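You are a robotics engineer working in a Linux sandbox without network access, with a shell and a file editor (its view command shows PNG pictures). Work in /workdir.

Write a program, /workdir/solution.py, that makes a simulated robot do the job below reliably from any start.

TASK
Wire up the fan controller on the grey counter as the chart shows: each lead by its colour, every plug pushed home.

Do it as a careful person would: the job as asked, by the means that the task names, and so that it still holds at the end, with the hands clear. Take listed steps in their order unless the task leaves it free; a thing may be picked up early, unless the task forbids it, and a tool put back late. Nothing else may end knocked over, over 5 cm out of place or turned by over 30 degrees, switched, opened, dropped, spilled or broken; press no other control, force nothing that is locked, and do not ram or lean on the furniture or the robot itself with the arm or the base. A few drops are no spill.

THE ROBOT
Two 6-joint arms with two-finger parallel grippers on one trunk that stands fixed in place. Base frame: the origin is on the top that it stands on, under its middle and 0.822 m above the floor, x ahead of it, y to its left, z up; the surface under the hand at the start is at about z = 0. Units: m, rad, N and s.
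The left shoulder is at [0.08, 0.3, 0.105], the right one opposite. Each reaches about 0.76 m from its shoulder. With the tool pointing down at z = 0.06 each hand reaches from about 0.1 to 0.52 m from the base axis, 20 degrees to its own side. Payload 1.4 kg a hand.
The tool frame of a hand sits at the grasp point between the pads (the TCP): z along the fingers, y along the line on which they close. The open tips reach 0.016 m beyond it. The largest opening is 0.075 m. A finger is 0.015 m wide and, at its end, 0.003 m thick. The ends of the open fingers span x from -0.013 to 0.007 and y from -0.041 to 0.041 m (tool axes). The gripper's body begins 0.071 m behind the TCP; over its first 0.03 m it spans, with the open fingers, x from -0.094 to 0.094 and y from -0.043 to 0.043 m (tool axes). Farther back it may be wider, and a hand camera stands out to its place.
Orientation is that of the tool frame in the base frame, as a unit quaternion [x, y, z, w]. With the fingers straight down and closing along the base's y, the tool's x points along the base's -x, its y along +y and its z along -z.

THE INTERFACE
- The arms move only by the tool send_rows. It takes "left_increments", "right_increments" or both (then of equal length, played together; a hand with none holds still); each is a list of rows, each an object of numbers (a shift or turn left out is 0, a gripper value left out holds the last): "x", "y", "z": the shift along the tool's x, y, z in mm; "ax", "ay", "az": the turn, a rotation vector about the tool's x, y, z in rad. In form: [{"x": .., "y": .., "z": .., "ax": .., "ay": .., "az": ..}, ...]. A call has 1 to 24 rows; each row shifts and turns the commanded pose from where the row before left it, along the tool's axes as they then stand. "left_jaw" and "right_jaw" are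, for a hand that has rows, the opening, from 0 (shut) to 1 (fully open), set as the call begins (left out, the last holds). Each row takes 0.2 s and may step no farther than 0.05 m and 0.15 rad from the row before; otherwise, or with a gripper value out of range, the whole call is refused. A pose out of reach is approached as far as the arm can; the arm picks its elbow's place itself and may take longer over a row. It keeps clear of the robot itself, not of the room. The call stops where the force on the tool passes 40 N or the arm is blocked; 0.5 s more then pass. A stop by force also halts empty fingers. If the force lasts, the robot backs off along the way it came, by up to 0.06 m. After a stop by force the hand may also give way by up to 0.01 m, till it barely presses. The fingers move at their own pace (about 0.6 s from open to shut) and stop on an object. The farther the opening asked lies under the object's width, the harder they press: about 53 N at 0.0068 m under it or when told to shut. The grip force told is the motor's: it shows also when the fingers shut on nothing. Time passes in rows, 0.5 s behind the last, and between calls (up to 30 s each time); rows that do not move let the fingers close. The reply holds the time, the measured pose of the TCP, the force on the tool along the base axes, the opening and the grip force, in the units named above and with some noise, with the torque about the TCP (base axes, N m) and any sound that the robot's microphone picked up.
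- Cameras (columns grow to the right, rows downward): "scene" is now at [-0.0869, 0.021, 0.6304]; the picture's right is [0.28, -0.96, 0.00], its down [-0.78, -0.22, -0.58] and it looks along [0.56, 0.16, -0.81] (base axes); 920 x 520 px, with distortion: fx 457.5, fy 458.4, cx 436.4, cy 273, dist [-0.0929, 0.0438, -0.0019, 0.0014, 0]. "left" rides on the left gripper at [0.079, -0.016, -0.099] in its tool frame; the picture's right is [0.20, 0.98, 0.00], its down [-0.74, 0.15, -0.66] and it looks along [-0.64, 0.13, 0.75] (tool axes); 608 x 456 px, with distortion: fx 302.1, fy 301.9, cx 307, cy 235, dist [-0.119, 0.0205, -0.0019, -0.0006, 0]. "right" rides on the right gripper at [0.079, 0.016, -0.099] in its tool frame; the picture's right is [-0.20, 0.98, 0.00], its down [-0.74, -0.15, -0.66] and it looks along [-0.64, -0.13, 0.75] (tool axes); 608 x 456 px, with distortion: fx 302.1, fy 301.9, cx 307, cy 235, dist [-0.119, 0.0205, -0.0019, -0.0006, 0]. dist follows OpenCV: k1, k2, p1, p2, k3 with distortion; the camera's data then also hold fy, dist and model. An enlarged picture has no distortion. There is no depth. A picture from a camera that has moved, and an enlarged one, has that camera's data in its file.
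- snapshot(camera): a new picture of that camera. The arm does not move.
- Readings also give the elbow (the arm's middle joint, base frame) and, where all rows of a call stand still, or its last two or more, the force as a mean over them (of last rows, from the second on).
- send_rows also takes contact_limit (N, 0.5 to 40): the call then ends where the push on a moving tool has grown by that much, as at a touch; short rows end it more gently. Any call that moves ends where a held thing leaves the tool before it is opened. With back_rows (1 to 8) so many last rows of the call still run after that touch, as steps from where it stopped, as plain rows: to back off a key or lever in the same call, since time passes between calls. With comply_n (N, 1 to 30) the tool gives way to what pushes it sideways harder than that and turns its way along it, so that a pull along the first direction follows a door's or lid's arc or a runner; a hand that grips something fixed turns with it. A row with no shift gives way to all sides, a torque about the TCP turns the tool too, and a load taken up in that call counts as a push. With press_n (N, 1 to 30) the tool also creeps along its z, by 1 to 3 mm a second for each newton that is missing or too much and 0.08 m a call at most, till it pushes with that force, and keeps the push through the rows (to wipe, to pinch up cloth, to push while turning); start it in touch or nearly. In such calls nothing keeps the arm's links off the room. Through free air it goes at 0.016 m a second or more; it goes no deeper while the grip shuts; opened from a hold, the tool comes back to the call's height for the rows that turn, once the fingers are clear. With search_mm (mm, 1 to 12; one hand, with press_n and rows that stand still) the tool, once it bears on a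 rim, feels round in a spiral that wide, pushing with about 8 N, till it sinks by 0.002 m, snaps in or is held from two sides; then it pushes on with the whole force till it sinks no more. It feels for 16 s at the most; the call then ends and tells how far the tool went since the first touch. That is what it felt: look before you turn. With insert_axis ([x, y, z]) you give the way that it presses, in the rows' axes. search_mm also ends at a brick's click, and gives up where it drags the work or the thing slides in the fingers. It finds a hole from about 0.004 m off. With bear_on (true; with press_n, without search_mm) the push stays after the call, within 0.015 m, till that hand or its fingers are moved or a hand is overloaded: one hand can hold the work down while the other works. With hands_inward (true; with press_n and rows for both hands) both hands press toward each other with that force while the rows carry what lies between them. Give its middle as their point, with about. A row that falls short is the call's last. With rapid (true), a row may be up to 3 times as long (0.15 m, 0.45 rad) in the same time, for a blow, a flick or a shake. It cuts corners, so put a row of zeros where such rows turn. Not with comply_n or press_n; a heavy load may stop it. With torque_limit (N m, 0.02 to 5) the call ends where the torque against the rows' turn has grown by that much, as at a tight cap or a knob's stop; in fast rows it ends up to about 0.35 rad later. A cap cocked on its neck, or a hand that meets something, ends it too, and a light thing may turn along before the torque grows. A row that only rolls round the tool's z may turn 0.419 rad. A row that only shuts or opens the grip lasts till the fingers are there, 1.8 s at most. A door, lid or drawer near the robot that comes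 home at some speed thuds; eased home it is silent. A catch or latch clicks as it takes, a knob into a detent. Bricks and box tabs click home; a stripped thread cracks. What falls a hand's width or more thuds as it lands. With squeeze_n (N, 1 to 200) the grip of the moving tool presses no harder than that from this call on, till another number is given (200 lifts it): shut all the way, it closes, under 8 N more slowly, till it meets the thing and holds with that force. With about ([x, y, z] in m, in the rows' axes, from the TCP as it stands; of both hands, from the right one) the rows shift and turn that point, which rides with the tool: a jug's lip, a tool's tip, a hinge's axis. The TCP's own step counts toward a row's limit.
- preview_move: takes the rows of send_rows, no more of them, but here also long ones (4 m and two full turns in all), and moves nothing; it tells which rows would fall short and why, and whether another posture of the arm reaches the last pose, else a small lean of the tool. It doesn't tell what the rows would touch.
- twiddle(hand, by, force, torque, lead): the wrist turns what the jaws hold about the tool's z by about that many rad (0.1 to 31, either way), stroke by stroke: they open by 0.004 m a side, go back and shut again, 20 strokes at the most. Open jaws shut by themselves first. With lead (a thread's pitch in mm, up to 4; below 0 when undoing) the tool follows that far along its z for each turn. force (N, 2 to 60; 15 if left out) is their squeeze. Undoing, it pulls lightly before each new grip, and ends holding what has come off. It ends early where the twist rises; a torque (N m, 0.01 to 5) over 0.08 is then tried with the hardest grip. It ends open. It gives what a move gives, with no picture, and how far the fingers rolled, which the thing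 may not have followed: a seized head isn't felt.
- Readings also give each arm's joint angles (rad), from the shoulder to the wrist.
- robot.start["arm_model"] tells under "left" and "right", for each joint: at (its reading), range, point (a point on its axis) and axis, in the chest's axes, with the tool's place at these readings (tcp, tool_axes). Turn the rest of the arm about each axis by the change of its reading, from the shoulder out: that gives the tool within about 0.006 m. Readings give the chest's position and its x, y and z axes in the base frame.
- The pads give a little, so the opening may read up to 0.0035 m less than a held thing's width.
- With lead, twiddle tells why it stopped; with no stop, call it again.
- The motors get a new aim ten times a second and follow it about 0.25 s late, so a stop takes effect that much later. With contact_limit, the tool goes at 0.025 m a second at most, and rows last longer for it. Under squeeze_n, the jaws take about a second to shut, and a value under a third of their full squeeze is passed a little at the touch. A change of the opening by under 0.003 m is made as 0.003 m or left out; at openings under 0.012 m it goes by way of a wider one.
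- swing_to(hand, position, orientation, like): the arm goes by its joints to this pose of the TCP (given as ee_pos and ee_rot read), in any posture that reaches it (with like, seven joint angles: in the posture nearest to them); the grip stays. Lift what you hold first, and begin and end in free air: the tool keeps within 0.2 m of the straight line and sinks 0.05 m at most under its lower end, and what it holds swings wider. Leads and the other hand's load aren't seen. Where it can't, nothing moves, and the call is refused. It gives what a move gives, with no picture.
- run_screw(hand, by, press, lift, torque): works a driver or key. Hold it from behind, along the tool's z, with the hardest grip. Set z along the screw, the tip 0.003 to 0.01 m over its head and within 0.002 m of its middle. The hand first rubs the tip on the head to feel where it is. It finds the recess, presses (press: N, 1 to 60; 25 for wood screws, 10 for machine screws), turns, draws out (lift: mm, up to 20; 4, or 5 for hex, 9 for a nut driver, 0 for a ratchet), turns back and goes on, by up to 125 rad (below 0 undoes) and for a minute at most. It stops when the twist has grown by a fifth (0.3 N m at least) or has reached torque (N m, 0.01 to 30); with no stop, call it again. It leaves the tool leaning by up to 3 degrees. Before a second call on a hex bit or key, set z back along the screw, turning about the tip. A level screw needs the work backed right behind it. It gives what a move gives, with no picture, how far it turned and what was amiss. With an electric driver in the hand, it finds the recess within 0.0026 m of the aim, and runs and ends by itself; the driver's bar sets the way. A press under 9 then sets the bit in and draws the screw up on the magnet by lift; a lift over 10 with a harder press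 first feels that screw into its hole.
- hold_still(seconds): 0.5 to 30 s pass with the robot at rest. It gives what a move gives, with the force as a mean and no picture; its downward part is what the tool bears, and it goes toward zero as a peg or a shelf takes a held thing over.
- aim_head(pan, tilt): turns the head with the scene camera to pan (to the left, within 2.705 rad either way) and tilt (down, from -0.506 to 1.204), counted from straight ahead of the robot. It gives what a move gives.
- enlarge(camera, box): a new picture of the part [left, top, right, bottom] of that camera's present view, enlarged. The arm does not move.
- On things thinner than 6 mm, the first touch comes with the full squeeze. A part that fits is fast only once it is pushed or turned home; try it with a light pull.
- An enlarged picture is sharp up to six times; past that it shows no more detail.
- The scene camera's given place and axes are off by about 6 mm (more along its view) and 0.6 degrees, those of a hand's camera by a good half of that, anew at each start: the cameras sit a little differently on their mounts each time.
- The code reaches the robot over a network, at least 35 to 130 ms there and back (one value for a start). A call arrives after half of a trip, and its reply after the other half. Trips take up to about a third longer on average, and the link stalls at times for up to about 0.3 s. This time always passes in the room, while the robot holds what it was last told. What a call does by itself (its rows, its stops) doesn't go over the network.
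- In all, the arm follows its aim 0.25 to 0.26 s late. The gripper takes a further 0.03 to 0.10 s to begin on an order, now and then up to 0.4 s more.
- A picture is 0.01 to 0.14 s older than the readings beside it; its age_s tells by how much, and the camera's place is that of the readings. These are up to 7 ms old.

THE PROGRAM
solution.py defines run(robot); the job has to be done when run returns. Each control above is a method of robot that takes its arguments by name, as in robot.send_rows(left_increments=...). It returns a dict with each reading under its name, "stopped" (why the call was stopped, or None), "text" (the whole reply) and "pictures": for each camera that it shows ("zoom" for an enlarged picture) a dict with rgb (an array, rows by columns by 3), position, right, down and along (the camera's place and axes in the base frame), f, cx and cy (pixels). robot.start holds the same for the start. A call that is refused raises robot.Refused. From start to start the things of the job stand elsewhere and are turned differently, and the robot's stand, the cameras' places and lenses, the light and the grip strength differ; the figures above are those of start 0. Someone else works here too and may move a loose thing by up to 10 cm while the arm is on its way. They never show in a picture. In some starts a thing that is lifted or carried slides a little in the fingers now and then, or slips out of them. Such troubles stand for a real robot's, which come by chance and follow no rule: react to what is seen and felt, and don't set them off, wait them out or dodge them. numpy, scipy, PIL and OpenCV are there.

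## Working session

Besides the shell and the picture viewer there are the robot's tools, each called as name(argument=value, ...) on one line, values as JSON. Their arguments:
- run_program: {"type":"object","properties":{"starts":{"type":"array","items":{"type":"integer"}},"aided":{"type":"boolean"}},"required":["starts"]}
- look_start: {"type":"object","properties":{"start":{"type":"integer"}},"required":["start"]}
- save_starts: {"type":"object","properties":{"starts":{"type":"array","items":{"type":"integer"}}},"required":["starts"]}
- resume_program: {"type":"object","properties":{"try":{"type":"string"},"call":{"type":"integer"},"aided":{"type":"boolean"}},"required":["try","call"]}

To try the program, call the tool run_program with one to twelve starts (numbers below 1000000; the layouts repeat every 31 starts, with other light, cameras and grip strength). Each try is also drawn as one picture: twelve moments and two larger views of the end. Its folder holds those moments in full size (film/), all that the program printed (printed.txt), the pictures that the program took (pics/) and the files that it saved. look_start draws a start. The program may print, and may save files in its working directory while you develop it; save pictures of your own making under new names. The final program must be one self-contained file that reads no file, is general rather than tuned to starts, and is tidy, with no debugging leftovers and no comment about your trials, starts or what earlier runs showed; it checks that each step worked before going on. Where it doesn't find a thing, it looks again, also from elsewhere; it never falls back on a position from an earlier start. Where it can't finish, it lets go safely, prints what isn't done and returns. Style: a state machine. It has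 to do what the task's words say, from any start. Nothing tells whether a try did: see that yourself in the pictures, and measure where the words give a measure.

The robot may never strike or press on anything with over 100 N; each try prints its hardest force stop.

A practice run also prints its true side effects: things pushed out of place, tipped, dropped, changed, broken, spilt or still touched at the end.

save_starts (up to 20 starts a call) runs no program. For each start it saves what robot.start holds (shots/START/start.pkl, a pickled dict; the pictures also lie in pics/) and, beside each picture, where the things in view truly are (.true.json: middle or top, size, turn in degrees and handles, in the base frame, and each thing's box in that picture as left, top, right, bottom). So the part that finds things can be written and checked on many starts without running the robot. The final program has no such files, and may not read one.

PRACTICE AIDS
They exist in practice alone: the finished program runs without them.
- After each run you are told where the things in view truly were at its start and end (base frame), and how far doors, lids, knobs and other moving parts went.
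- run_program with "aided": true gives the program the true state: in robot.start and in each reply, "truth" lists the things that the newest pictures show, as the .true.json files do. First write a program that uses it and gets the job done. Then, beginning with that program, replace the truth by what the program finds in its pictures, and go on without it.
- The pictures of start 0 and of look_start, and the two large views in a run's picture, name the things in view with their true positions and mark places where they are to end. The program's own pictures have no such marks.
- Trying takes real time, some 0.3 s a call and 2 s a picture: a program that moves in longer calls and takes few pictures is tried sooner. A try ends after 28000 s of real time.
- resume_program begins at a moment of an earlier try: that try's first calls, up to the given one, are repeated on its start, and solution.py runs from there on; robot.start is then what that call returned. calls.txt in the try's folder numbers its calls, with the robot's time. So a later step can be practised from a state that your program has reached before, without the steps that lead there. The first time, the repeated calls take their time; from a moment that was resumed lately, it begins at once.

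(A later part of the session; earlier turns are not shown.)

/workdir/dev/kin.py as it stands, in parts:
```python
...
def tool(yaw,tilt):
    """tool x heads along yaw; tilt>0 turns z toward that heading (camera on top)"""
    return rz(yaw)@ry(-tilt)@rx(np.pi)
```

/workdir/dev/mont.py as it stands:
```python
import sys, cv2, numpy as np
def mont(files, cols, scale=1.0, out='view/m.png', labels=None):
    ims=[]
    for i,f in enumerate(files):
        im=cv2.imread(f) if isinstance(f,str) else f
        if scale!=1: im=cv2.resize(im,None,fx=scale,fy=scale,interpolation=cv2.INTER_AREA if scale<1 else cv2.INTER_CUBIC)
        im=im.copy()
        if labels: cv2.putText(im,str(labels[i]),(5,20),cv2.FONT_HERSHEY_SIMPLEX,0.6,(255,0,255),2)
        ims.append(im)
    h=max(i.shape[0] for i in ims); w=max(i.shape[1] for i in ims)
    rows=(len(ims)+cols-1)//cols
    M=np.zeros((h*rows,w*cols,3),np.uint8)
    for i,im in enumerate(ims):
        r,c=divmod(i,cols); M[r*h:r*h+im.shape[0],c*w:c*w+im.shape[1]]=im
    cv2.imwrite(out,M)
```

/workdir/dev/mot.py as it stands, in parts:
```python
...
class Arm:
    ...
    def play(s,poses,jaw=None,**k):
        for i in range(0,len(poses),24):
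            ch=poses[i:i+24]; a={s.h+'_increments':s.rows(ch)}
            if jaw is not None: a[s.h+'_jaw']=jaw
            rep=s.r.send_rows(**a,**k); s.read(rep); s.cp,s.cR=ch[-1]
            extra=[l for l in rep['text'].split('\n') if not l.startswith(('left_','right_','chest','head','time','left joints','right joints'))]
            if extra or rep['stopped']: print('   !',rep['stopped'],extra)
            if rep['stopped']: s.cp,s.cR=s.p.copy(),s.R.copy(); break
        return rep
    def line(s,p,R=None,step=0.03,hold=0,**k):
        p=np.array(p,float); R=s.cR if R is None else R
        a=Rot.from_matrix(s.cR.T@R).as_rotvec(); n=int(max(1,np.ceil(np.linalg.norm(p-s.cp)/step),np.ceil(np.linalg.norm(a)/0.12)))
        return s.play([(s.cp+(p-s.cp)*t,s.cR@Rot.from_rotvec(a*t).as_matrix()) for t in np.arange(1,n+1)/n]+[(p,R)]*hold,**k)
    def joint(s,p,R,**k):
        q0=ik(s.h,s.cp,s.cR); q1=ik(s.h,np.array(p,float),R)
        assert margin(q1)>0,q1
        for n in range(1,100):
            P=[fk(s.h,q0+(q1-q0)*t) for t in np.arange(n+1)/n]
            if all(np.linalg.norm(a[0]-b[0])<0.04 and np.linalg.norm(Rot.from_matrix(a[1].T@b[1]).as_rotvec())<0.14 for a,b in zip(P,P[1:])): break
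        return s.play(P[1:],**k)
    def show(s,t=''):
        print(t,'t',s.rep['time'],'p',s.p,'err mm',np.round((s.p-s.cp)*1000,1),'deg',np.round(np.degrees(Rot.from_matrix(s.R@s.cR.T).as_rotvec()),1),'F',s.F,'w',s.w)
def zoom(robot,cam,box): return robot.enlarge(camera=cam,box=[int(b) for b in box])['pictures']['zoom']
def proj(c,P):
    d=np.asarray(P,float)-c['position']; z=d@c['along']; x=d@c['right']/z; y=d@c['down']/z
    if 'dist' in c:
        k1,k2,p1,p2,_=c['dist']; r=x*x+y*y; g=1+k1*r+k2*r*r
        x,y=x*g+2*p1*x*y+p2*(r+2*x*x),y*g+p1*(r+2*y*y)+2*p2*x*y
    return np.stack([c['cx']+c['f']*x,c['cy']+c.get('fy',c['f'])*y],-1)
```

```bash
cd /workdir; head -15 runs/005_start0/printed.txt; python3 - <<'EOF'
import sys,glob,json; sys.path.insert(0,'dev')
from mont import *; from mot import *
fs=sorted(glob.glob('runs/005_start0/pics/*zoom.png'))
p=np.array([ 0.2537,-0.0195,0.2443]); R=np.array([[-0.7464,-0.6507,0.1394],[0.0878,0.1114,0.9899],[-0.6597,0.7511,-0.026]])
ims=[]
for f in fs:
    im=cv2.imread(f); c={k:np.array(v) for k,v in json.load(open(f[:-3]+'json')).items()}
    for x in np.arange(-0.1,0.11,0.02):
        for z in np.arange(-0.2,0.03,0.02):
            u=proj(c,p+R@[x,0,z]); cv2.circle(im,tuple(int(a) for a in u),3 if abs(x)+abs(z)<1e-6 else 1,(0,0,255) if abs(x)<1e-6 or abs(z)<1e-6 else (0,255,255),-1)
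    ims.append(im)
mont(ims,2,1,'view/m0.png')
EOF
```

```text
zero t 1.2 p [0.3996 0.2963 0.13  ] err mm [ 0.  -0.1  0.1] deg [0. 0. 0.] F [0.1 0.1 0. ] w 0.075
zero t 2.5 p [0.3996 0.2963 0.13  ] err mm [ 0.  -0.1  0.1] deg [0. 0. 0.] F [0.  0.1 0. ] w 0.075
zero t 3.7 p [0.3996 0.2963 0.13  ] err mm [ 0.  -0.1  0.1] deg [0. 0. 0.] F [-0.3  0.   0.4] w 0.075
y t 4.4 p [0.3996 0.2968 0.13  ] err mm [ 0.  -0.1  0.1] deg [0. 0. 0.] F [0.7 0.5 0.6] w 0.075
y t 5.2 p [0.3996 0.2969 0.13  ] err mm [ 0.  -0.5  0.1] deg [0. 0. 0.] F [-0.1  0.6  0. ] w 0.075
y t 5.9 p [0.3999 0.2974 0.1299] err mm [ 0.3 -0.5  0. ] deg [-0.   0.   0.1] F [ 0.8 -0.1  0.7] w 0.075
y t 6.7 p [0.3999 0.2979 0.1299] err mm [ 0.3 -0.5  0. ] deg [-0.   0.   0.1] F [-0.3  0.1  0. ] w 0.075
y t 7.5 p [0.3994 0.2982 0.1299] err mm [-0.2 -0.7  0. ] deg [-0.   0.   0.2] F [1.5 0.  0.6] w 0.075
y t 8.3 p [0.3994 0.2985 0.1299] err mm [-0.2 -0.9  0. ] deg [-0.   0.   0.3] F [ 0.8 -0.1 -0.6] w 0.075
y t 9.0 p [0.3996 0.2988 0.1298] err mm [ 0.  -1.1 -0.1] deg [-0.   0.   0.3] F [0.2 0.2 0.3] w 0.075
y t 9.8 p [0.3996 0.2992 0.1298] err mm [ 0.  -1.2 -0.1] deg [-0.   0.   0.3] F [ 0.6 -0.1  0.3] w 0.075
y t 10.6 p [0.3995 0.2999 0.1299] err mm [-0.1 -1.   0. ] deg [-0.   0.   0.3] F [ 0.6 -0.1  0.3] w 0.075
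y t 11.3 p [0.3994 0.3004 0.1299] err mm [-0.2 -1.   0. ] deg [-0.   0.   0.3] F [1.2 0.  1.1] w 0.075
z t 12.1 p [0.3989 0.3008 0.1291] err mm [-0.7 -0.6  0.2] deg [-0.   0.2  0.3] F [ 1.2 -0.5 -0.3] w 0.075
z t 12.8 p [0.3988 0.3006 0.1288] err mm [-0.8 -0.8  0.9] deg [-0.   0.2  0.2] F [1.8 0.  0.7] w 0.075
```

View /workdir/view/m0.png

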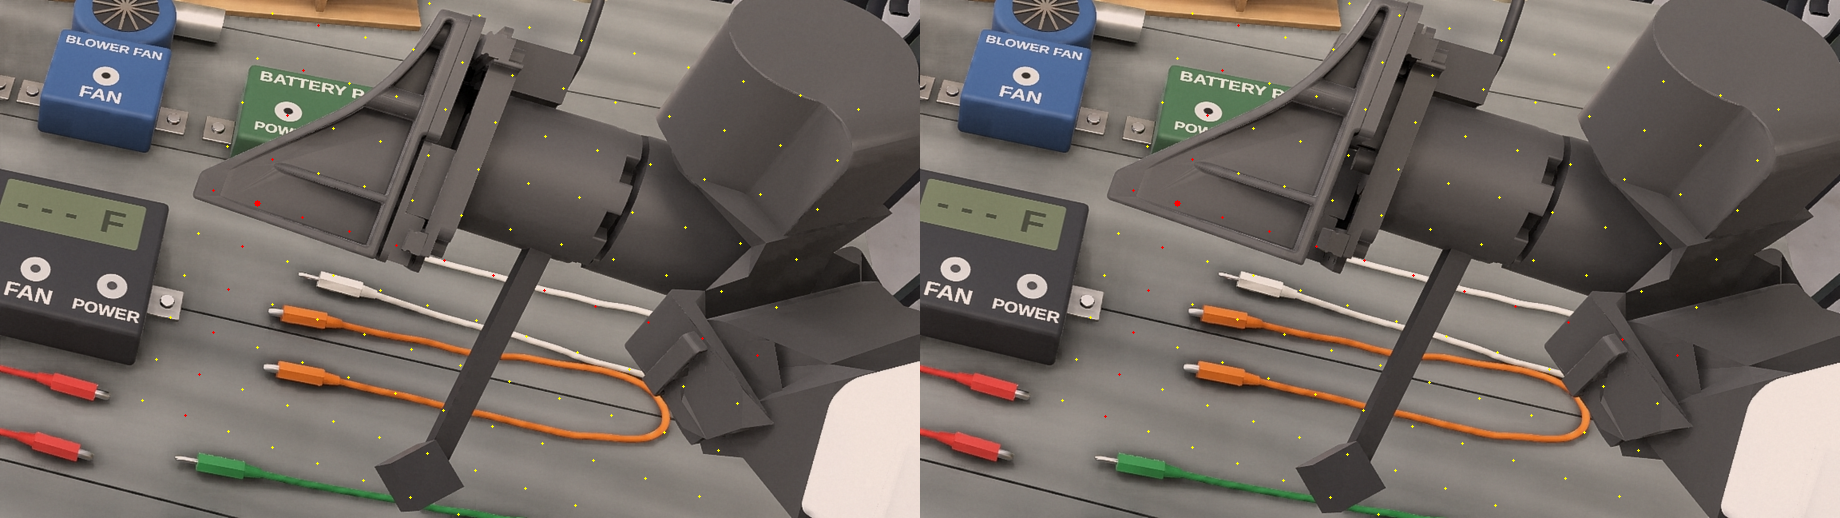

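```bash
cd /workdir
cat > dev/rect.py <<'EOF'
import numpy as np, cv2, json
from mot import proj
def load(f):
    c={k:(np.array(v) if isinstance(v,list) else v) for k,v in json.load(open(f[:-3]+'json')).items()}
    c['rgb']=cv2.imread(f)[:,:,::-1].copy(); return c
def rect(c,x0,x1,y0,y1,z,res):
    xs=np.arange(x1,x0,-res); ys=np.arange(y1,y0,-res)
    P=np.stack(list(np.meshgrid(xs,ys,indexing='ij'))+[np.full((len(xs),len(ys)),z)],-1)
    u=proj(c,P).astype(np.float32)
    return cv2.remap(c['rgb'],u[...,0],u[...,1],cv2.INTER_LINEAR)
def ray(c,u):
    u=np.asarray(u,float); x=(u[...,0]-c['cx'])/c['f']; y=(u[...,1]-c['cy'])/c.get('fy',c['f'])
    if 'dist' in c:
        K=np.eye(3); p=cv2.undistortPoints(np.stack([x,y],-1).reshape(-1,1,2),K,np.array(c['dist'],float)).reshape(u.shape); x,y=p[...,0],p[...,1]
    return x[...,None]*c['right']+y[...,None]*c['down']+c['along']
def onz(c,u,z):
    d=ray(c,u); return c['position']+d*((z-c['position'][2])/d[...,2])[...,None]
EOF
python3 - <<'EOF'
import sys,glob,json; sys.path.insert(0,'dev')
from mont import *; from rect import *; from mot import *
def height(c,top,bot):
    B=onz(c,np.array(bot)/0.9,0); zs=np.arange(0,0.2,0.0005); e=[np.linalg.norm(onz(c,np.array(top)/0.9,z)[:2]-B[:2]) for z in zs]; return B,zs[np.argmin(e)],min(e)
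c=load('runs/004_start0/pics/003_zoom.png')
print(height(c,(668,826-466),(659,882-466)),height(c,(87,703-466),(98,752-466)))
c=load('runs/004_start0/pics/004_zoom.png')
for n,t,b in [('alarm',(938-828,688-466),(941-828,720-466)),('fan',(1117-828,718-466),(1118-828,757-466)),('bat',(1373-828,772-466),(1369-828,808-466)),('light',(1566-828,812-466),(1557-828,848-466))]: print(n,height(c,t,b))
ims=[]
for f in ['003','004','005','006']:
    c=load(f'runs/004_start0/pics/{f}_zoom.png'); ims.append(rect(c,0.3,0.66,-0.26,0.38,0.035,0.0004))
M=ims[0]
for i in ims[1:]: M=np.where(M.sum(2,keepdims=True)>30,M,i)
M=np.ascontiguousarray(M[:,:,::-1])
for x in np.arange(0.3,0.66,0.02):
    for y in np.arange(-0.26,0.38,0.02): cv2.circle(M,(int((0.38-y)/0.0004),int((0.66-x)/0.0004)),2,(0,0,255) if abs(round(x*10)-x*10)<1e-3 or abs(round(y*10)-y*10)<1e-3 else (0,255,255),-1)
cv2.imwrite('view/m0.png',M)
EOF
```

```text
(array([0.3117, 0.0151, 0.    ]), np.float64(0.042), np.float64(0.0018322455957839022)) (array([0.3093, 0.2632, 0.    ]), np.float64(0.035500000000000004), np.float64(7.306898102894502e-05))
alarm (array([0.4973, 0.1724, 0.    ]), np.float64(0.0335), np.float64(0.0026849988911195988))
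fan (array([0.4973, 0.0378, 0.    ]), np.float64(0.0395), np.float64(0.006249474738445313))
bat (array([ 0.4986, -0.1418,  0.    ]), np.float64(0.0335), np.float64(0.008198492048976175))
light (array([ 0.4979, -0.2686,  0.    ]), np.float64(0.032), np.float64(0.008790010090463584))
```

View /workdir/view/m0.png

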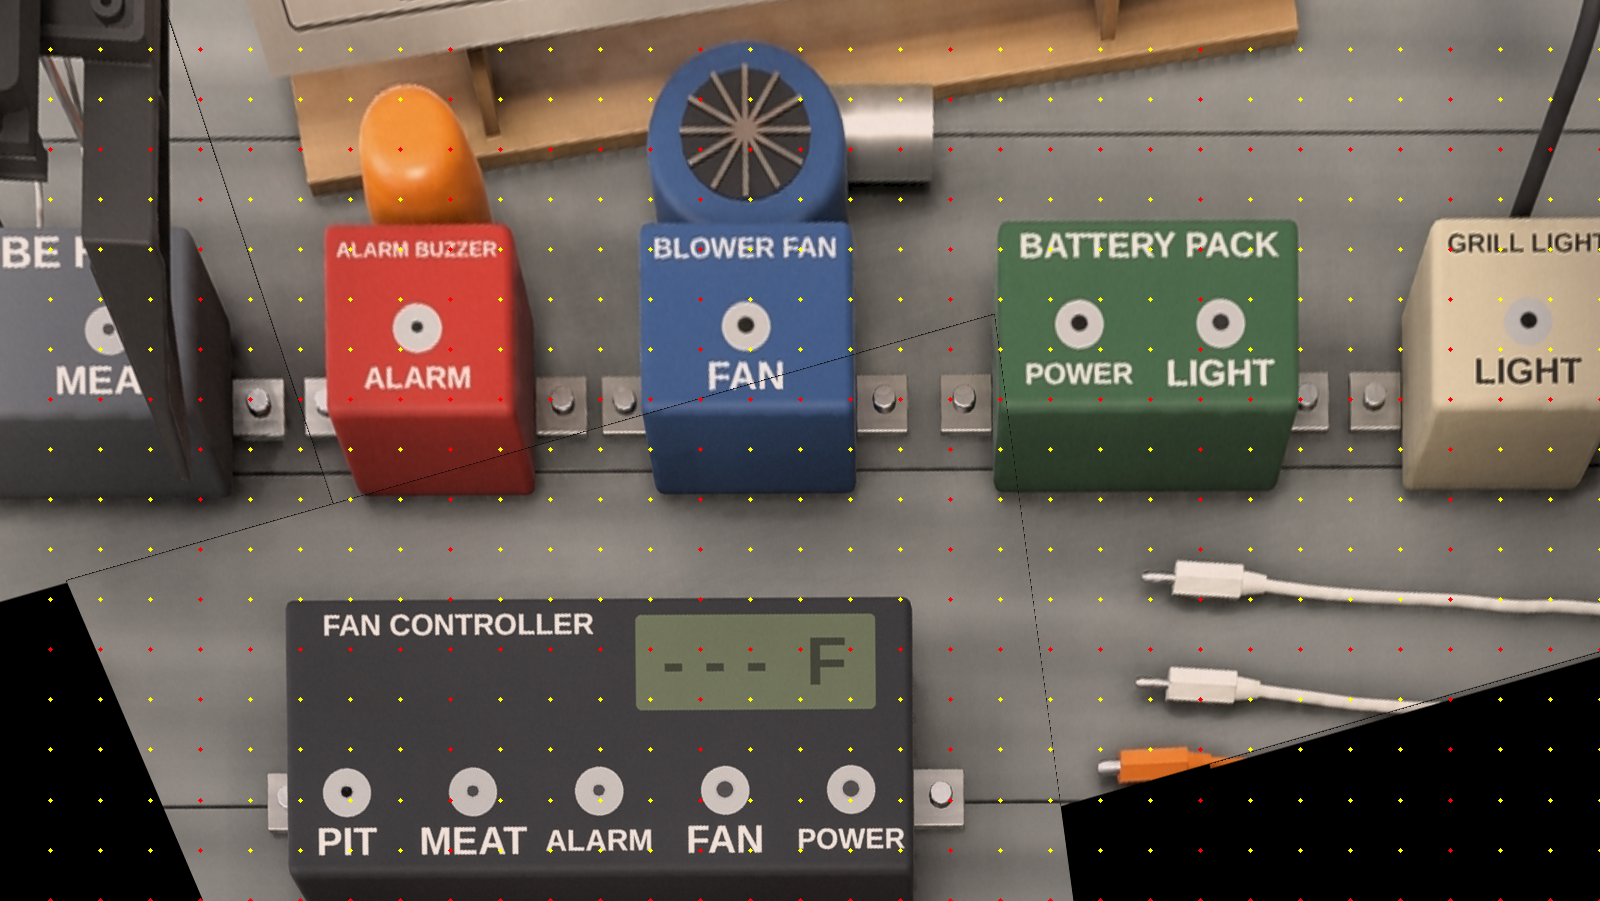

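```bash
cd /workdir; cat > dev/t1.py <<'EOF'
import sys,glob,json; sys.path.insert(0,'dev')
from mont import *; from rect import *; from mot import *
from scipy.ndimage import maximum_filter
res=0.001
yy,xx=np.mgrid[-14:15,-14:15]; r=np.hypot(xx,yy)
T=cv2.GaussianBlur(((r>2.8)&(r<9.7)).astype(np.float32),(0,0),1.0)
allp=[]
for s in range(31):
    c=load(f'shots/{s}/pics/000_scene.png'); im=rect(c,0.2,0.66,-0.4,0.6,0.037,res)
    g=im.min(2).astype(np.float32)
    m=cv2.matchTemplate(g,T,cv2.TM_CCOEFF_NORMED)
    pk=np.argwhere((m==maximum_filter(m,15))&(m>0.72))
    def sub(i,j):
        return i+0.5*(m[i-1,j]-m[i+1,j])/(m[i-1,j]-2*m[i,j]+m[i+1,j]), j+0.5*(m[i,j-1]-m[i,j+1])/(m[i,j-1]-2*m[i,j]+m[i,j+1])
    P=np.array([(0.66-(a+14)*res,0.6-(b+14)*res) for a,b in [sub(i,j) for i,j in pk if 0<i<m.shape[0]-1 and 0<j<m.shape[1]-1]])
    best=None
    for a in P:
        for b in P:
            d=b-a
            if abs(np.linalg.norm(d)-0.2)<0.012 and d[1]>0.17:
                e=[np.linalg.norm(P-(a+d*k/4),axis=1).min() for k in (1,2,3)]
                if max(e)<0.004: best=(a,b)
    if best is None: print(s,'none',len(P)); continue
    a,b=best; o=(a+b)/2; ey=(b-a)/np.linalg.norm(b-a); ex=np.array([ey[1],-ey[0]]); sc=0.2/np.linalg.norm(b-a)
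    Q=np.stack([(P-o)@ex,(P-o)@ey],1)*sc; Q=Q[abs(Q[:,0]-0.185)<0.02]; Q=Q[np.argsort(-Q[:,1])]
    print(s,np.round(o,3),'yaw %.1f sc %.3f'%(np.degrees(np.arctan2(ex[1],ex[0])),sc),' '.join('(%.0f %.0f)'%tuple(q*1000) for q in Q))
EOF
python3 dev/t1.py
```

```text
0 [0.343 0.141] yaw 0.3 sc 0.994 (184 249) (184 71) (184 -59) (184 -192) (184 -248)
1 [0.332 0.136] yaw 0.5 sc 1.001 (182 247) (182 70) (183 -60) (183 -192) (183 -248)
2 [0.347 0.18 ] yaw -1.1 sc 0.992 (182 193) (182 71) (182 -59) (181 -191) (182 -246)
3 [0.349 0.137] yaw -0.1 sc 0.986 (185 249) (184 71) (185 -60) (185 -192) (185 -248)
4 [0.344 0.227] yaw -0.0 sc 0.999 (182 247) (182 191) (182 70) (182 -60) (183 -192) (183 -249)
5 [0.333 0.125] yaw 0.4 sc 0.996 (182 193) (181 70) (182 -60) (182 -192) (182 -248)
6 [0.342 0.235] yaw -0.4 sc 0.988 (183 250) (183 193) (182 71) (183 -59) (182 -191) (183 -247)
7 [0.349 0.135] yaw -1.0 sc 0.994 (183 198) (182 73) (182 -57) (182 -188) (181 -244)
8 [0.332 0.137] yaw -0.5 sc 1.001 (182 250) (181 71) (181 -59) (181 -190) (181 -246)
9 [0.332 0.127] yaw -0.4 sc 1.021 (183 195) (182 71) (183 -59) (183 -191) (183 -247)
10 [0.344 0.235] yaw -0.1 sc 0.986 (182 -59) (182 -191) (182 -247)
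11 [0.351 0.135] yaw 0.6 sc 0.991 (185 248) (185 70) (185 -60) (186 -193) (186 -249)
12 [0.343 0.234] yaw -0.5 sc 0.993 (183 -59) (182 -191) (182 -246)
13 [0.342 0.125] yaw -0.5 sc 0.992 (183 248) (182 70) (183 -60) (183 -192) (183 -248)
14 [0.324 0.13 ] yaw 0.3 sc 1.010 (180 247) (180 70) (181 -60) (181 -192) (181 -248)
15 [0.337 0.184] yaw 0.6 sc 0.999 (183 192) (183 70) (184 -60) (184 -192) (184 -248)
16 [0.34  0.139] yaw -0.0 sc 1.005 (184 249) (184 71) (184 -59) (184 -191) (184 -247)
17 [0.347 0.137] yaw -0.1 sc 0.992 (183 250) (183 71) (182 -59) (182 -190) (182 -246)
18 [0.291 0.139] yaw -0.1 sc 0.996 (183 249) (183 194) (182 71) (182 -59) (181 -190) (181 -246)
19 [0.332 0.138] yaw 0.3 sc 0.995 (183 249) (183 71) (183 -59) (183 -191) (183 -247)
20 [0.325 0.123] yaw -0.2 sc 1.006 (180 192) (180 69) (180 -60) (181 -192) (181 -248) (200 -296)
21 [0.339 0.13 ] yaw -0.7 sc 0.996 (183 249) (182 71) (182 -59) (182 -191) (181 -246)
22 [0.34  0.238] yaw -0.0 sc 1.004 (183 249) (183 193) (182 71) (183 -59) (183 -191) (183 -247)
23 [0.302 0.194] yaw 0.0 sc 0.997 (184 251) (184 72) (184 -59) (184 -191) (184 -247)
24 [0.348 0.135] yaw -0.3 sc 0.994 (183 71) (183 -59) (183 -191) (183 -247)
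25 [0.329 0.226] yaw 0.3 sc 1.017 (182 -60) (182 -192) (182 -249)
26 [0.288 0.141] yaw 0.4 sc 0.984 (182 193) (182 71) (182 -59) (182 -190) (181 -246)
27 [0.317 0.124] yaw -0.8 sc 1.004 (181 247) (180 70) (180 -59) (180 -190) (180 -246)
28 [0.345 0.233] yaw -0.2 sc 0.987 (184 248) (184 192) (184 70) (184 -60) (184 -193) (184 -249)
29 [0.34 0.13] yaw -0.8 sc 0.983 (182 249) (181 71) (182 -59) (181 -190) (182 -246)
30 [0.334 0.228] yaw -0.4 sc 1.005 (181 246) (181 190) (181 69) (182 -61) (182 -192) (182 -248)
```

```bash
cd /workdir
cat > solution.py <<'EOF'
import sys; sys.path.insert(0,'/workdir/dev')
from mot import *
def run(robot):
    L=Arm(robot,'left'); R=Arm(robot,'right')
    P=np.array([0.408,0.373,0.006]); T=tool(np.radians(-72),np.radians(35))
    L.joint(P+[0,0,0.09],T,jaw=0.45); L.show()
    robot.snapshot(camera='left'); robot.snapshot(camera='scene')
    L.line(P+[0,0,0.04],hold=2); L.show()
    c=robot.snapshot(camera='left')['pictures']['left']; print(proj(c,P)); zoom(robot,'left',[207,120,407,270])
    L.line(P+[0,0,-0.01],step=0.003,contact_limit=3); L.show()
    c=robot.snapshot(camera='left')['pictures']['left']; print(proj(c,P)); zoom(robot,'left',[207,120,407,270])
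    s=robot.snapshot(camera='scene')['pictures']['scene']
    u=proj(s,P); zoom(robot,'scene',[u[0]-100,u[1]-70,u[0]+60,u[1]+20])
EOF
cat > dev/v.py <<'EOF'
import sys,glob,os; sys.path.insert(0,'/workdir/dev')
from mont import *
# usage: v.py [run|-] cols scale pattern-or-numbers...
run=sys.argv[1]
run=sorted(glob.glob('/workdir/runs/*'))[-1] if run=='-' else sorted(glob.glob('/workdir/runs/'+run+'*'))[-1]
fs=sorted(glob.glob(run+'/pics/*.png'),key=lambda f:int(os.path.basename(f).split('_')[0]))
fs=[f for f in fs if not os.path.basename(f).startswith('000')]
sel=sys.argv[4:]
if sel:
    o=[]
    for s in sel:
        if s[0].isdigit():
            a,_,b=s.partition('-'); o+=[f for f in fs if int(a)<=int(os.path.basename(f).split('_')[0])<=int(b or a)]
        elif s[0]=='-': o+=fs[int(s):]
        else: o+=[f for f in fs if s in os.path.basename(f)]
    fs=o
W=int(sys.argv[3])
ims=[cv2.imread(f) for f in fs]; ims=[cv2.resize(i,(W,int(W*i.shape[0]/i.shape[1])),interpolation=cv2.INTER_AREA) for i in ims]
mont(ims,int(sys.argv[2]),1,'/workdir/view/m0.png',[os.path.basename(f)[:-4] for f in fs]); print(run,len(fs))
EOF
```

```text
(no output)
```

run_program(starts=[0])

```text
start 0: the program ran to its end; ended at 8 s after 11 calls; force stops 0; side effects: none; picture: runs/006_start0/film.png
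truly, at the start (base frame, m): yellow lead middle [0.345, 0.491, 0.002]; yellow plug middle [0.366, 0.359, 0.006], turned -162.0 degrees; yellow plug middle [0.408, 0.373, 0.006], turned 18.0 degrees; green lead middle [0.235, -0.189, 0.002]; green plug middle [0.204, -0.059, 0.006], turned -176.0 degrees; green plug middle [0.248, -0.056, 0.006], turned 4.0 degrees; white lead middle [0.417, -0.247, 0.002]; white plug middle [0.403, -0.115, 0.006], turned 176.0 degrees; white plug middle [0.447, -0.118, 0.006], turned -4.0 degrees; blue lead middle [0.207, 0.465, 0.002]; blue plug middle [0.186, 0.335, 0.006], turned -180.0 degrees; blue plug middle [0.23, 0.336, 0.006], turned -180.0 degrees; red lead middle [0.262, 0.169, 0.002]; red plug middle [0.234, 0.041, 0.006], turned 178.0 degrees; red plug middle [0.278, 0.039, 0.006], turned 143.0 degrees; orange lead middle [0.355, -0.226, 0.002]
truly, at the end (base frame, m): yellow lead middle [0.345, 0.491, 0.002]; yellow plug middle [0.366, 0.359, 0.006], turned -162.0 degrees; yellow plug middle [0.408, 0.373, 0.006], turned 18.0 degrees; green lead middle [0.235, -0.189, 0.002]; green plug middle [0.204, -0.059, 0.006], turned -176.0 degrees; green plug middle [0.248, -0.056, 0.006], turned 4.0 degrees; white lead middle [0.417, -0.247, 0.002]; white plug middle [0.403, -0.115, 0.006], turned 176.0 degrees; white plug middle [0.447, -0.118, 0.006], turned -4.0 degrees; blue lead middle [0.207, 0.465, 0.002]; blue plug middle [0.186, 0.335, 0.006], turned -180.0 degrees; blue plug middle [0.23, 0.336, 0.006], turned -180.0 degrees; red lead middle [0.262, 0.169, 0.002]; red plug middle [0.234, 0.041, 0.006], turned 178.0 degrees; red plug middle [0.278, 0.039, 0.006], turned 143.0 degrees; orange lead middle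 [0.355, -0.226, 0.002]
 t 3.4 p [0.4046 0.3736 0.0953] err mm [-3.4  0.6 -0.7] deg [ 1.2  0.2 -1.5] F [ 1.  -0.1  0.3] w 0.0334
 t 4.8 p [0.4061 0.3731 0.0467] err mm [-1.9  0.1  0.7] deg [ 0.5  0.3 -0.6] F [-0.1 -0.1  0.8] w 0.0334
[298.4307 215.4512]
   ! stopped in row 11 (left hand): the force on the tool changed by as much as was asked; the commanded pose now lies on the row's line, as far along as the tool got ["stopped in row 11 (left hand): the force on the tool changed by as much as was asked; the commanded pose now lies on the row's line, as far along as the tool got"]
 t 7.8 p [0.4071 0.3726 0.0229] err mm [0. 0. 0.] deg [0. 0. 0.] F [-0.5 -0.6 -0.6] w 0.0334
[304.3439 221.2484]
```

```bash
cd /workdir; python3 dev/v.py - 4 450
```

```text
/workdir/runs/006_start0 8
```

View /workdir/view/m0.png

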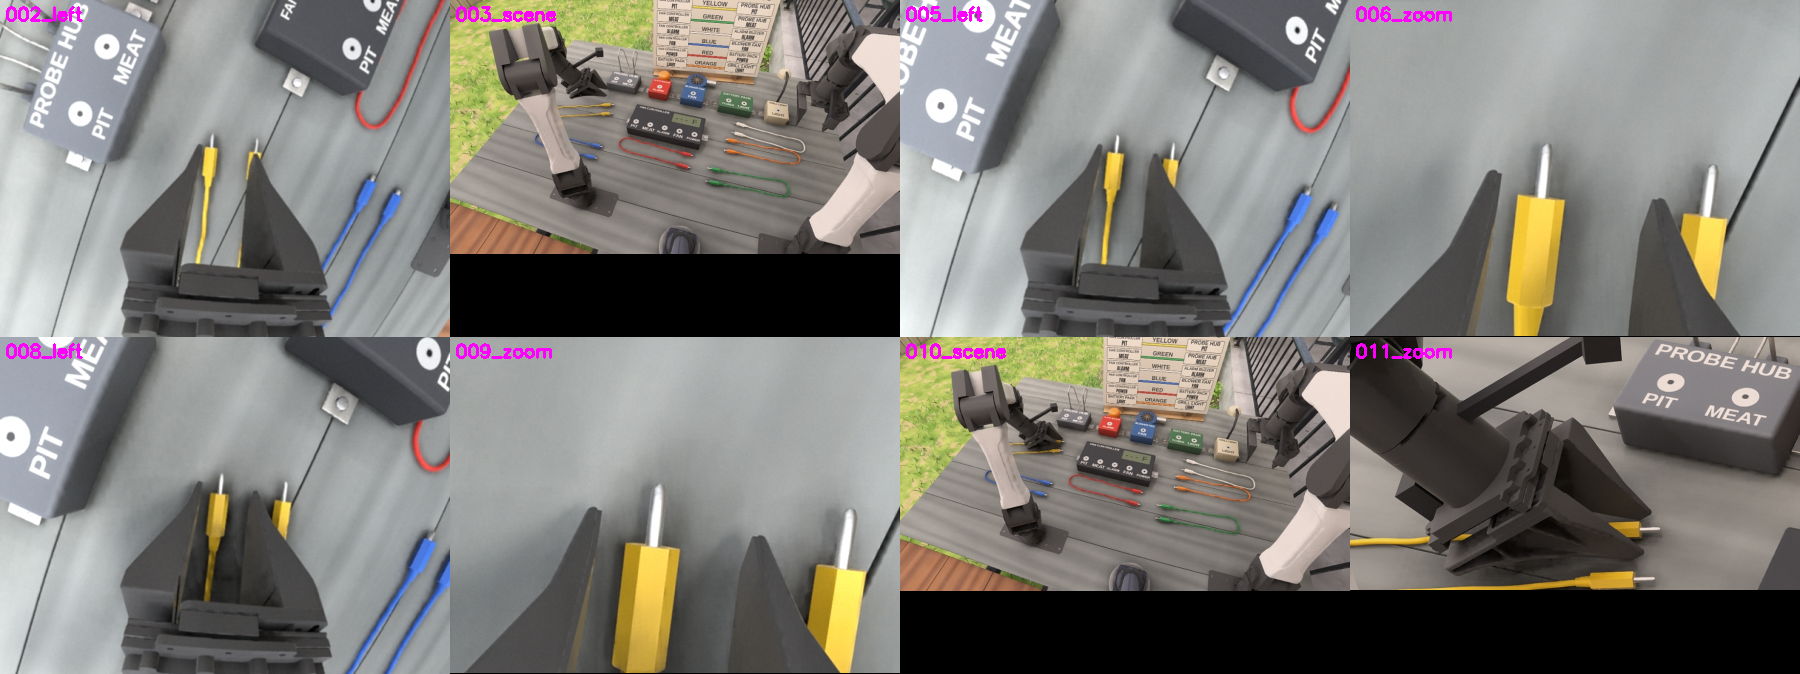

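```bash
cd /workdir; cat >> dev/mot.py <<'EOF'
def truth(rep,name):
    t=rep.get('truth'); t=t['things'] if isinstance(t,dict) else t
    return [(x['centre'],x['yaw'],x['tilt']) for x in t if x['name']==name]
def scenezoom(robot,P,w=60):
    s=robot.snapshot(camera='scene'); c=s['pictures']['scene']; u=proj(c,P); zoom(robot,'scene',[u[0]-w,u[1]-w*0.565,u[0]+w,u[1]+w*0.565]); return s
def about(p,R,pt,w,n):
    c=p+R@pt
    return [(c-R2@pt,R2) for R2 in [Rot.from_rotvec(np.array(w)*t).as_matrix()@R for t in np.arange(1,n+1)/n]]
EOF
sed -i "s/if extra or rep\['stopped'\]: print('   !',rep\['stopped'\],extra)/if extra: print('   !',[e[:200] for e in extra])/" dev/mot.py
cat > solution.py <<'EOF'
import sys; sys.path.insert(0,'/workdir/dev')
from mot import *
def run(robot):
    L=Arm(robot,'left'); R=Arm(robot,'right')
    P=np.array([0.408,0.373,0.006]); T=tool(np.radians(-72),np.radians(35))
    d=np.array([np.cos(np.radians(-72)),np.sin(np.radians(-72)),0])
    P=P-0.012*d
    L.joint(P+[0,0,0.09],T,jaw=0.4)
    L.line(P+[0,0,0.02],hold=2); L.show()
    for i in range(14):
        L.line(L.cp-[0,0,0.002]); L.show()
    zoom(robot,'left',[207,120,407,270])
    L.line(L.cp+[0,0,0.004]); L.show()
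    L.line(L.cp,jaw=0,hold=4); L.show(); print(L.rep['left_grip_force'])
    zoom(robot,'left',[207,120,407,270])
    L.line(L.cp+[0,0,0.1]); L.show()
    zoom(robot,'left',[207,120,407,270])
    print(truth(scenezoom(robot,L.p),'yellow plug'))
    L.joint([0.343,0.241,0.12],tool(np.radians(170),np.radians(-55))); L.show()
    print(truth(scenezoom(robot,L.p,100),'yellow plug'))
    robot.snapshot(camera='left')
    zoom(robot,'left',[207,90,407,240])
EOF
```

```text
(no output)
```

run_program(starts=[0], aided=true)

```text
start 0: the program ran to its end; ended at 25 s after 29 calls; force stops 0; side effects: yellow lead b is still touched; picture: runs/007_start0/film.png
truly, at the start (base frame, m): yellow lead middle [0.345, 0.491, 0.002]; yellow plug middle [0.366, 0.359, 0.006], turned -162.0 degrees; yellow plug middle [0.408, 0.373, 0.006], turned 18.0 degrees; green lead middle [0.235, -0.189, 0.002]; green plug middle [0.204, -0.059, 0.006], turned -176.0 degrees; green plug middle [0.248, -0.056, 0.006], turned 4.0 degrees; white lead middle [0.417, -0.247, 0.002]; white plug middle [0.403, -0.115, 0.006], turned 176.0 degrees; white plug middle [0.447, -0.118, 0.006], turned -4.0 degrees; blue lead middle [0.207, 0.465, 0.002]; blue plug middle [0.186, 0.335, 0.006], turned -180.0 degrees; blue plug middle [0.23, 0.336, 0.006], turned -180.0 degrees; red lead middle [0.262, 0.169, 0.002]; red plug middle [0.234, 0.041, 0.006], turned 178.0 degrees; red plug middle [0.278, 0.039, 0.006], turned 143.0 degrees; orange lead middle [0.355, -0.226, 0.002]
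truly, at the end (base frame, m): yellow lead middle [0.435, 0.26, 0.078]; yellow plug middle [0.325, 0.345, 0.006], turned 66.0 degrees; yellow plug middle [0.351, 0.241, 0.108], turned 177.0 degrees; green lead middle [0.235, -0.189, 0.002]; green plug middle [0.204, -0.059, 0.006], turned -176.0 degrees; green plug middle [0.248, -0.056, 0.006], turned 4.0 degrees; white lead middle [0.417, -0.247, 0.002]; white plug middle [0.403, -0.115, 0.006], turned 176.0 degrees; white plug middle [0.447, -0.118, 0.006], turned -4.0 degrees; blue lead middle [0.207, 0.465, 0.002]; blue plug middle [0.186, 0.335, 0.006], turned -180.0 degrees; blue plug middle [0.23, 0.336, 0.006], turned -180.0 degrees; red lead middle [0.262, 0.169, 0.002]; red plug middle [0.234, 0.041, 0.006], turned 178.0 degrees; red plug middle [0.278, 0.039, 0.006], turned 143.0 degrees; orange lead middle [0.355, -0.226, 0.002]
 t 5.0 p [0.4025 0.3857 0.027 ] err mm [-1.8  1.3  1. ] deg [ 0.6  0.4 -0.3] F [-0.4 -0.8 -0.2] w 0.0304
 t 5.8 p [0.403  0.3856 0.0249] err mm [-1.3  1.2  0.9] deg [ 0.5  0.5 -0.3] F [-0.1 -0.1  0.9] w 0.0304
 t 6.6 p [0.4029 0.386  0.0229] err mm [-1.4  1.6  0.9] deg [ 0.5  0.5 -0.3] F [0.1 0.4 0.1] w 0.0304
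 t 7.3 p [0.403  0.385  0.0222] err mm [-1.3  0.6  2.2] deg [ 0.4  0.3 -0.2] F [-0.8  0.9  3.3] w 0.0304
 t 8.1 p [0.403  0.3849 0.0218] err mm [-1.3  0.5  3.8] deg [ 0.1  0.1 -0. ] F [-1.5  3.   6.2] w 0.0304
 t 8.8 p [0.4031 0.385  0.0212] err mm [-1.2  0.6  5.2] deg [-0.2  0.   0.1] F [-3.   4.5  8.6] w 0.0304
 t 9.6 p [0.4032 0.3849 0.0209] err mm [-1.1  0.5  6.9] deg [-0.6 -0.1  0.2] F [-4.8  6.1 10.7] w 0.0304
 t 10.4 p [0.4034 0.3848 0.0208] err mm [-0.9  0.4  8.8] deg [-1.1 -0.2  0.5] F [-5.   7.2 11.8] w 0.0302
 t 11.2 p [0.4035 0.3847 0.0207] err mm [-0.8  0.3 10.7] deg [-1.4 -0.2  0.6] F [-5.6  8.8 12.7] w 0.0302
 t 11.9 p [0.4034 0.3846 0.0203] err mm [-0.9  0.2 12.3] deg [-1.7 -0.2  0.7] F [-5.6 10.2 15.9] w 0.0302
 t 12.7 p [0.4031 0.3847 0.0198] err mm [-1.2  0.3 13.8] deg [-2.  -0.3  0.9] F [-6.7 11.7 18.2] w 0.0302
 t 13.4 p [0.4031 0.3846 0.0195] err mm [-1.2  0.2 15.5] deg [-2.3 -0.4  1.1] F [-7.4 12.7 19.8] w 0.0301
 t 14.2 p [0.4029 0.3846 0.0191] err mm [-1.4  0.2 17.1] deg [-2.7 -0.4  1.2] F [-9.  14.8 22.6] w 0.0301
 t 15.2 p [0.4027 0.3839 0.0184] err mm [-1.6 -0.5 18.4] deg [-2.9 -0.4  1.2] F [-9.7 16.3 22.5] w 0.03
 t 16.0 p [0.4021 0.3833 0.0178] err mm [-2.2 -1.1 19.8] deg [-3.3 -0.4  1.2] F [-11.4  17.9  26.3] w 0.0299
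 t 16.8 p [0.4028 0.3843 0.0189] err mm [-1.5 -0.1 16.9] deg [-3.2 -0.7  1.3] F [-8.5 16.5 21.5] w 0.0301
 t 18.6 p [0.4066 0.3801 0.0192] err mm [ 2.3 -4.3 17.2] deg [-3.8 -1.5  1.3] F [-3.5  8.3 15.4] w 0.0106
53.5
 t 20.0 p [0.4088 0.3862 0.1004] err mm [ 4.5  1.8 -1.6] deg [-0.  -1.1  0.2] F [ 0.7  0.3 -1.2] w 0.0106
[([0.364, 0.359, 0.006], -162.0, 90), ([0.407, 0.374, 0.084], -9.0, 87)]
 t 24.8 p [0.3397 0.2397 0.1182] err mm [-3.3 -1.3 -1.8] deg [-0.9  1.5 -0.1] F [1.6 0.7 0.2] w 0.0106
[([0.325, 0.345, 0.006], 66.0, 90), ([0.351, 0.241, 0.107], 177.0, 1)]
```

```bash
cd /workdir; python3 dev/v.py - 3 600; head -8 runs/007*/printed.txt
```

```text
/workdir/runs/007_start0 9
 t 5.0 p [0.4025 0.3857 0.027 ] err mm [-1.8  1.3  1. ] deg [ 0.6  0.4 -0.3] F [-0.4 -0.8 -0.2] w 0.0304
 t 5.8 p [0.403  0.3856 0.0249] err mm [-1.3  1.2  0.9] deg [ 0.5  0.5 -0.3] F [-0.1 -0.1  0.9] w 0.0304
 t 6.6 p [0.4029 0.386  0.0229] err mm [-1.4  1.6  0.9] deg [ 0.5  0.5 -0.3] F [0.1 0.4 0.1] w 0.0304
 t 7.3 p [0.403  0.385  0.0222] err mm [-1.3  0.6  2.2] deg [ 0.4  0.3 -0.2] F [-0.8  0.9  3.3] w 0.0304
 t 8.1 p [0.403  0.3849 0.0218] err mm [-1.3  0.5  3.8] deg [ 0.1  0.1 -0. ] F [-1.5  3.   6.2] w 0.0304
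 t 8.8 p [0.4031 0.385  0.0212] err mm [-1.2  0.6  5.2] deg [-0.2  0.   0.1] F [-3.   4.5  8.6] w 0.0304
 t 9.6 p [0.4032 0.3849 0.0209] err mm [-1.1  0.5  6.9] deg [-0.6 -0.1  0.2] F [-4.8  6.1 10.7] w 0.0304
 t 10.4 p [0.4034 0.3848 0.0208] err mm [-0.9  0.4  8.8] deg [-1.1 -0.2  0.5] F [-5.   7.2 11.8] w 0.0302
```

View /workdir/view/m0.png

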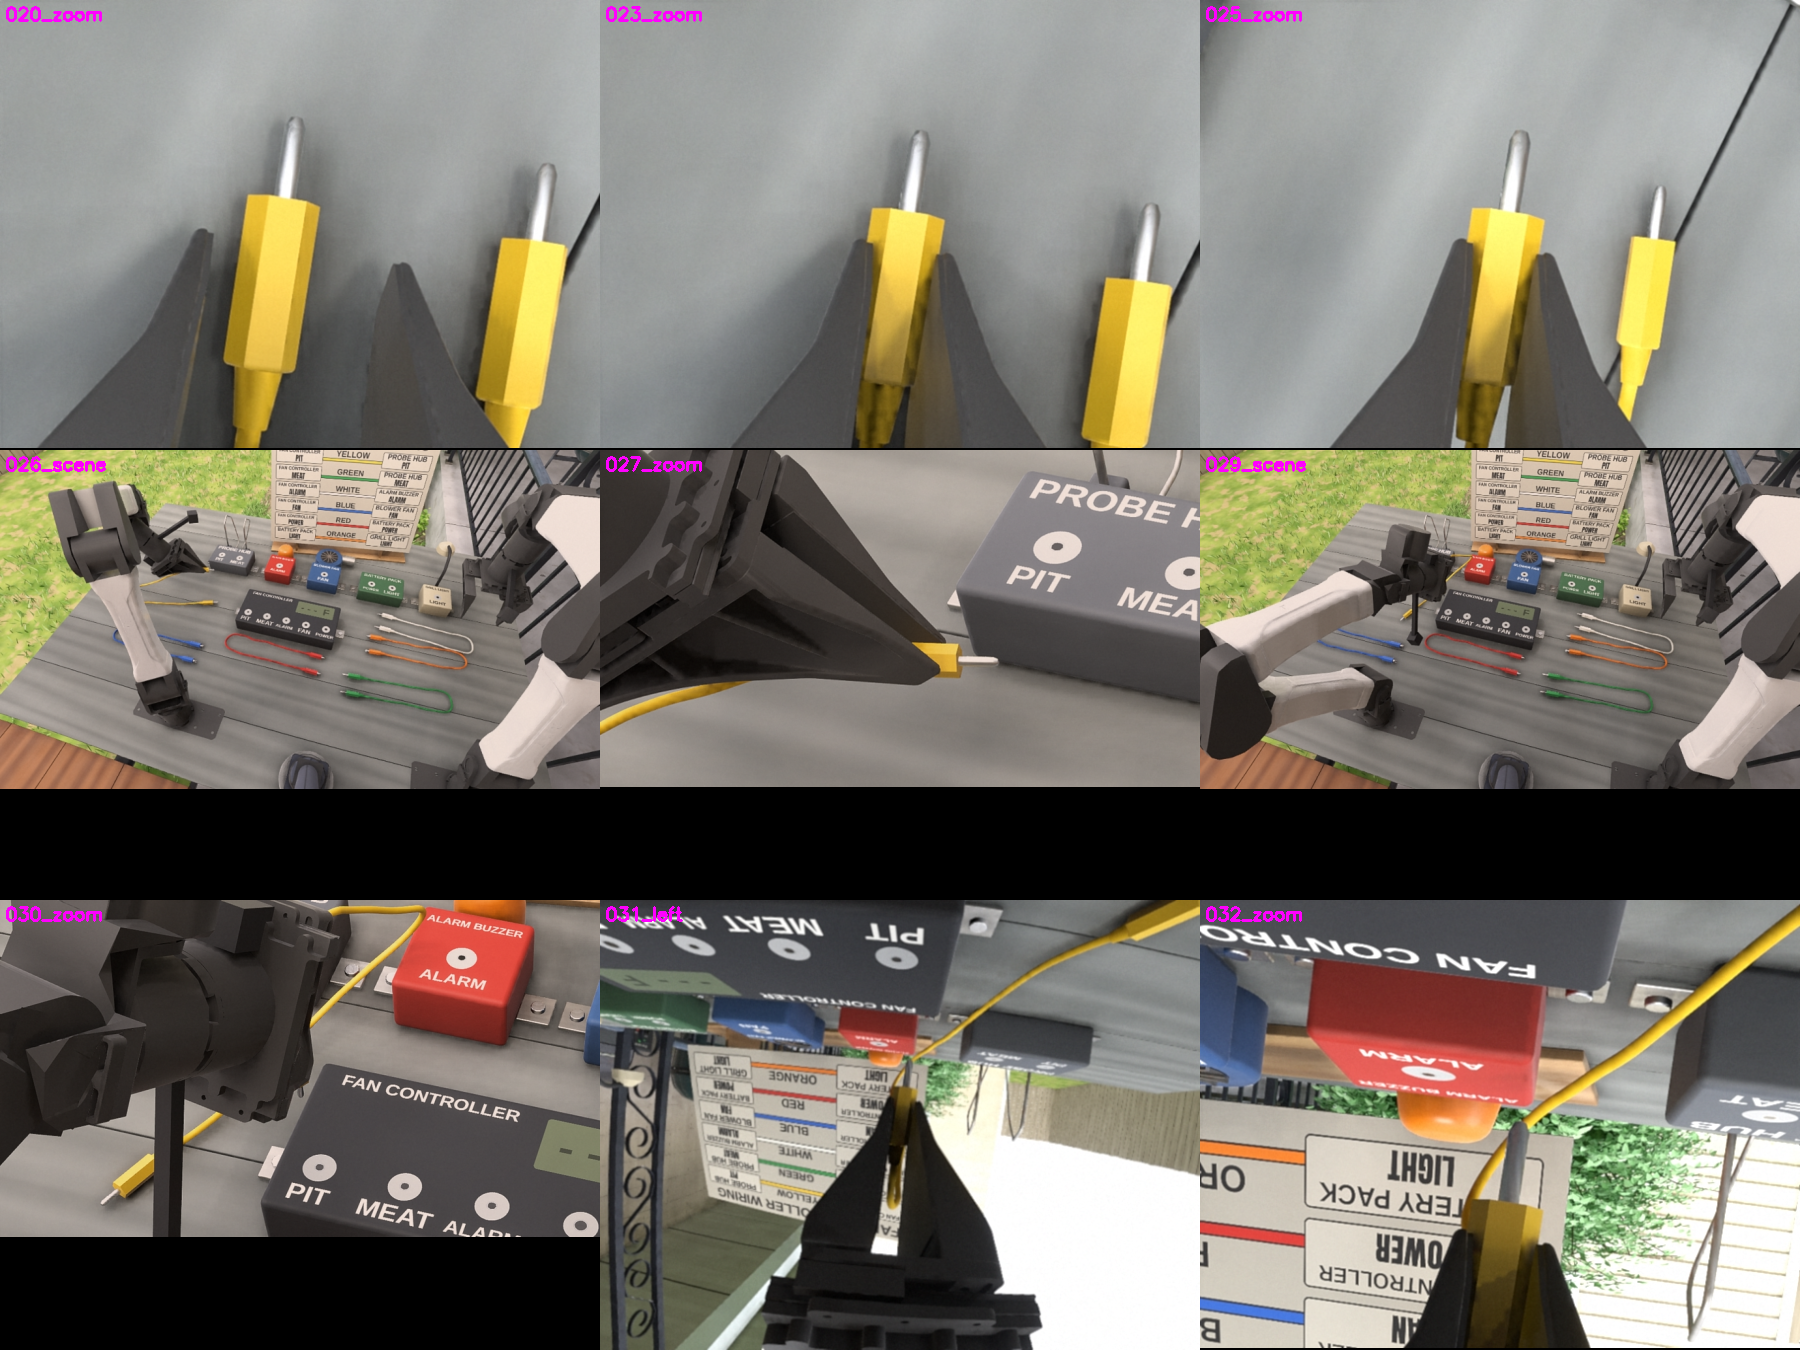

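```bash
cd /workdir
python3 - <<'EOF'
import sys,glob,json,pickle; sys.path.insert(0,'dev')
from mont import *; from rect import *; from mot import *
ims=[]
for h,s in [('left',0),('left',1),('left',2),('left',3),('left',5),('left',31),('right',0),('right',1),('right',2),('right',3),('right',5),('right',31)]:
    d=pickle.load(open(f'shots/{s}/start.pkl','rb')); c=load(f'shots/{s}/pics/000_{h}.png')
    R=Rot.from_quat(d[h+'_ee_rot']).as_matrix(); p=np.array(d[h+'_ee_pos'])
    im=cv2.resize(c['rgb'][160:260,200:420,::-1],None,fx=3,fy=3,interpolation=cv2.INTER_CUBIC)
    for y in (-0.0375,0.0375):
        for x,z in [(0,0.016),(0,0.024),(0,0),(-0.006,0.016)]:
            u=(proj(c,p+R@[x,y,z])-[200,160])*3+1; cv2.circle(im,tuple(int(a) for a in u),2,(0,0,255) if x==0 else (0,255,0),-1)
    ims.append(im)
mont(ims,3,0.9,'view/m0.png')
EOF
```

```text
(no output)
```

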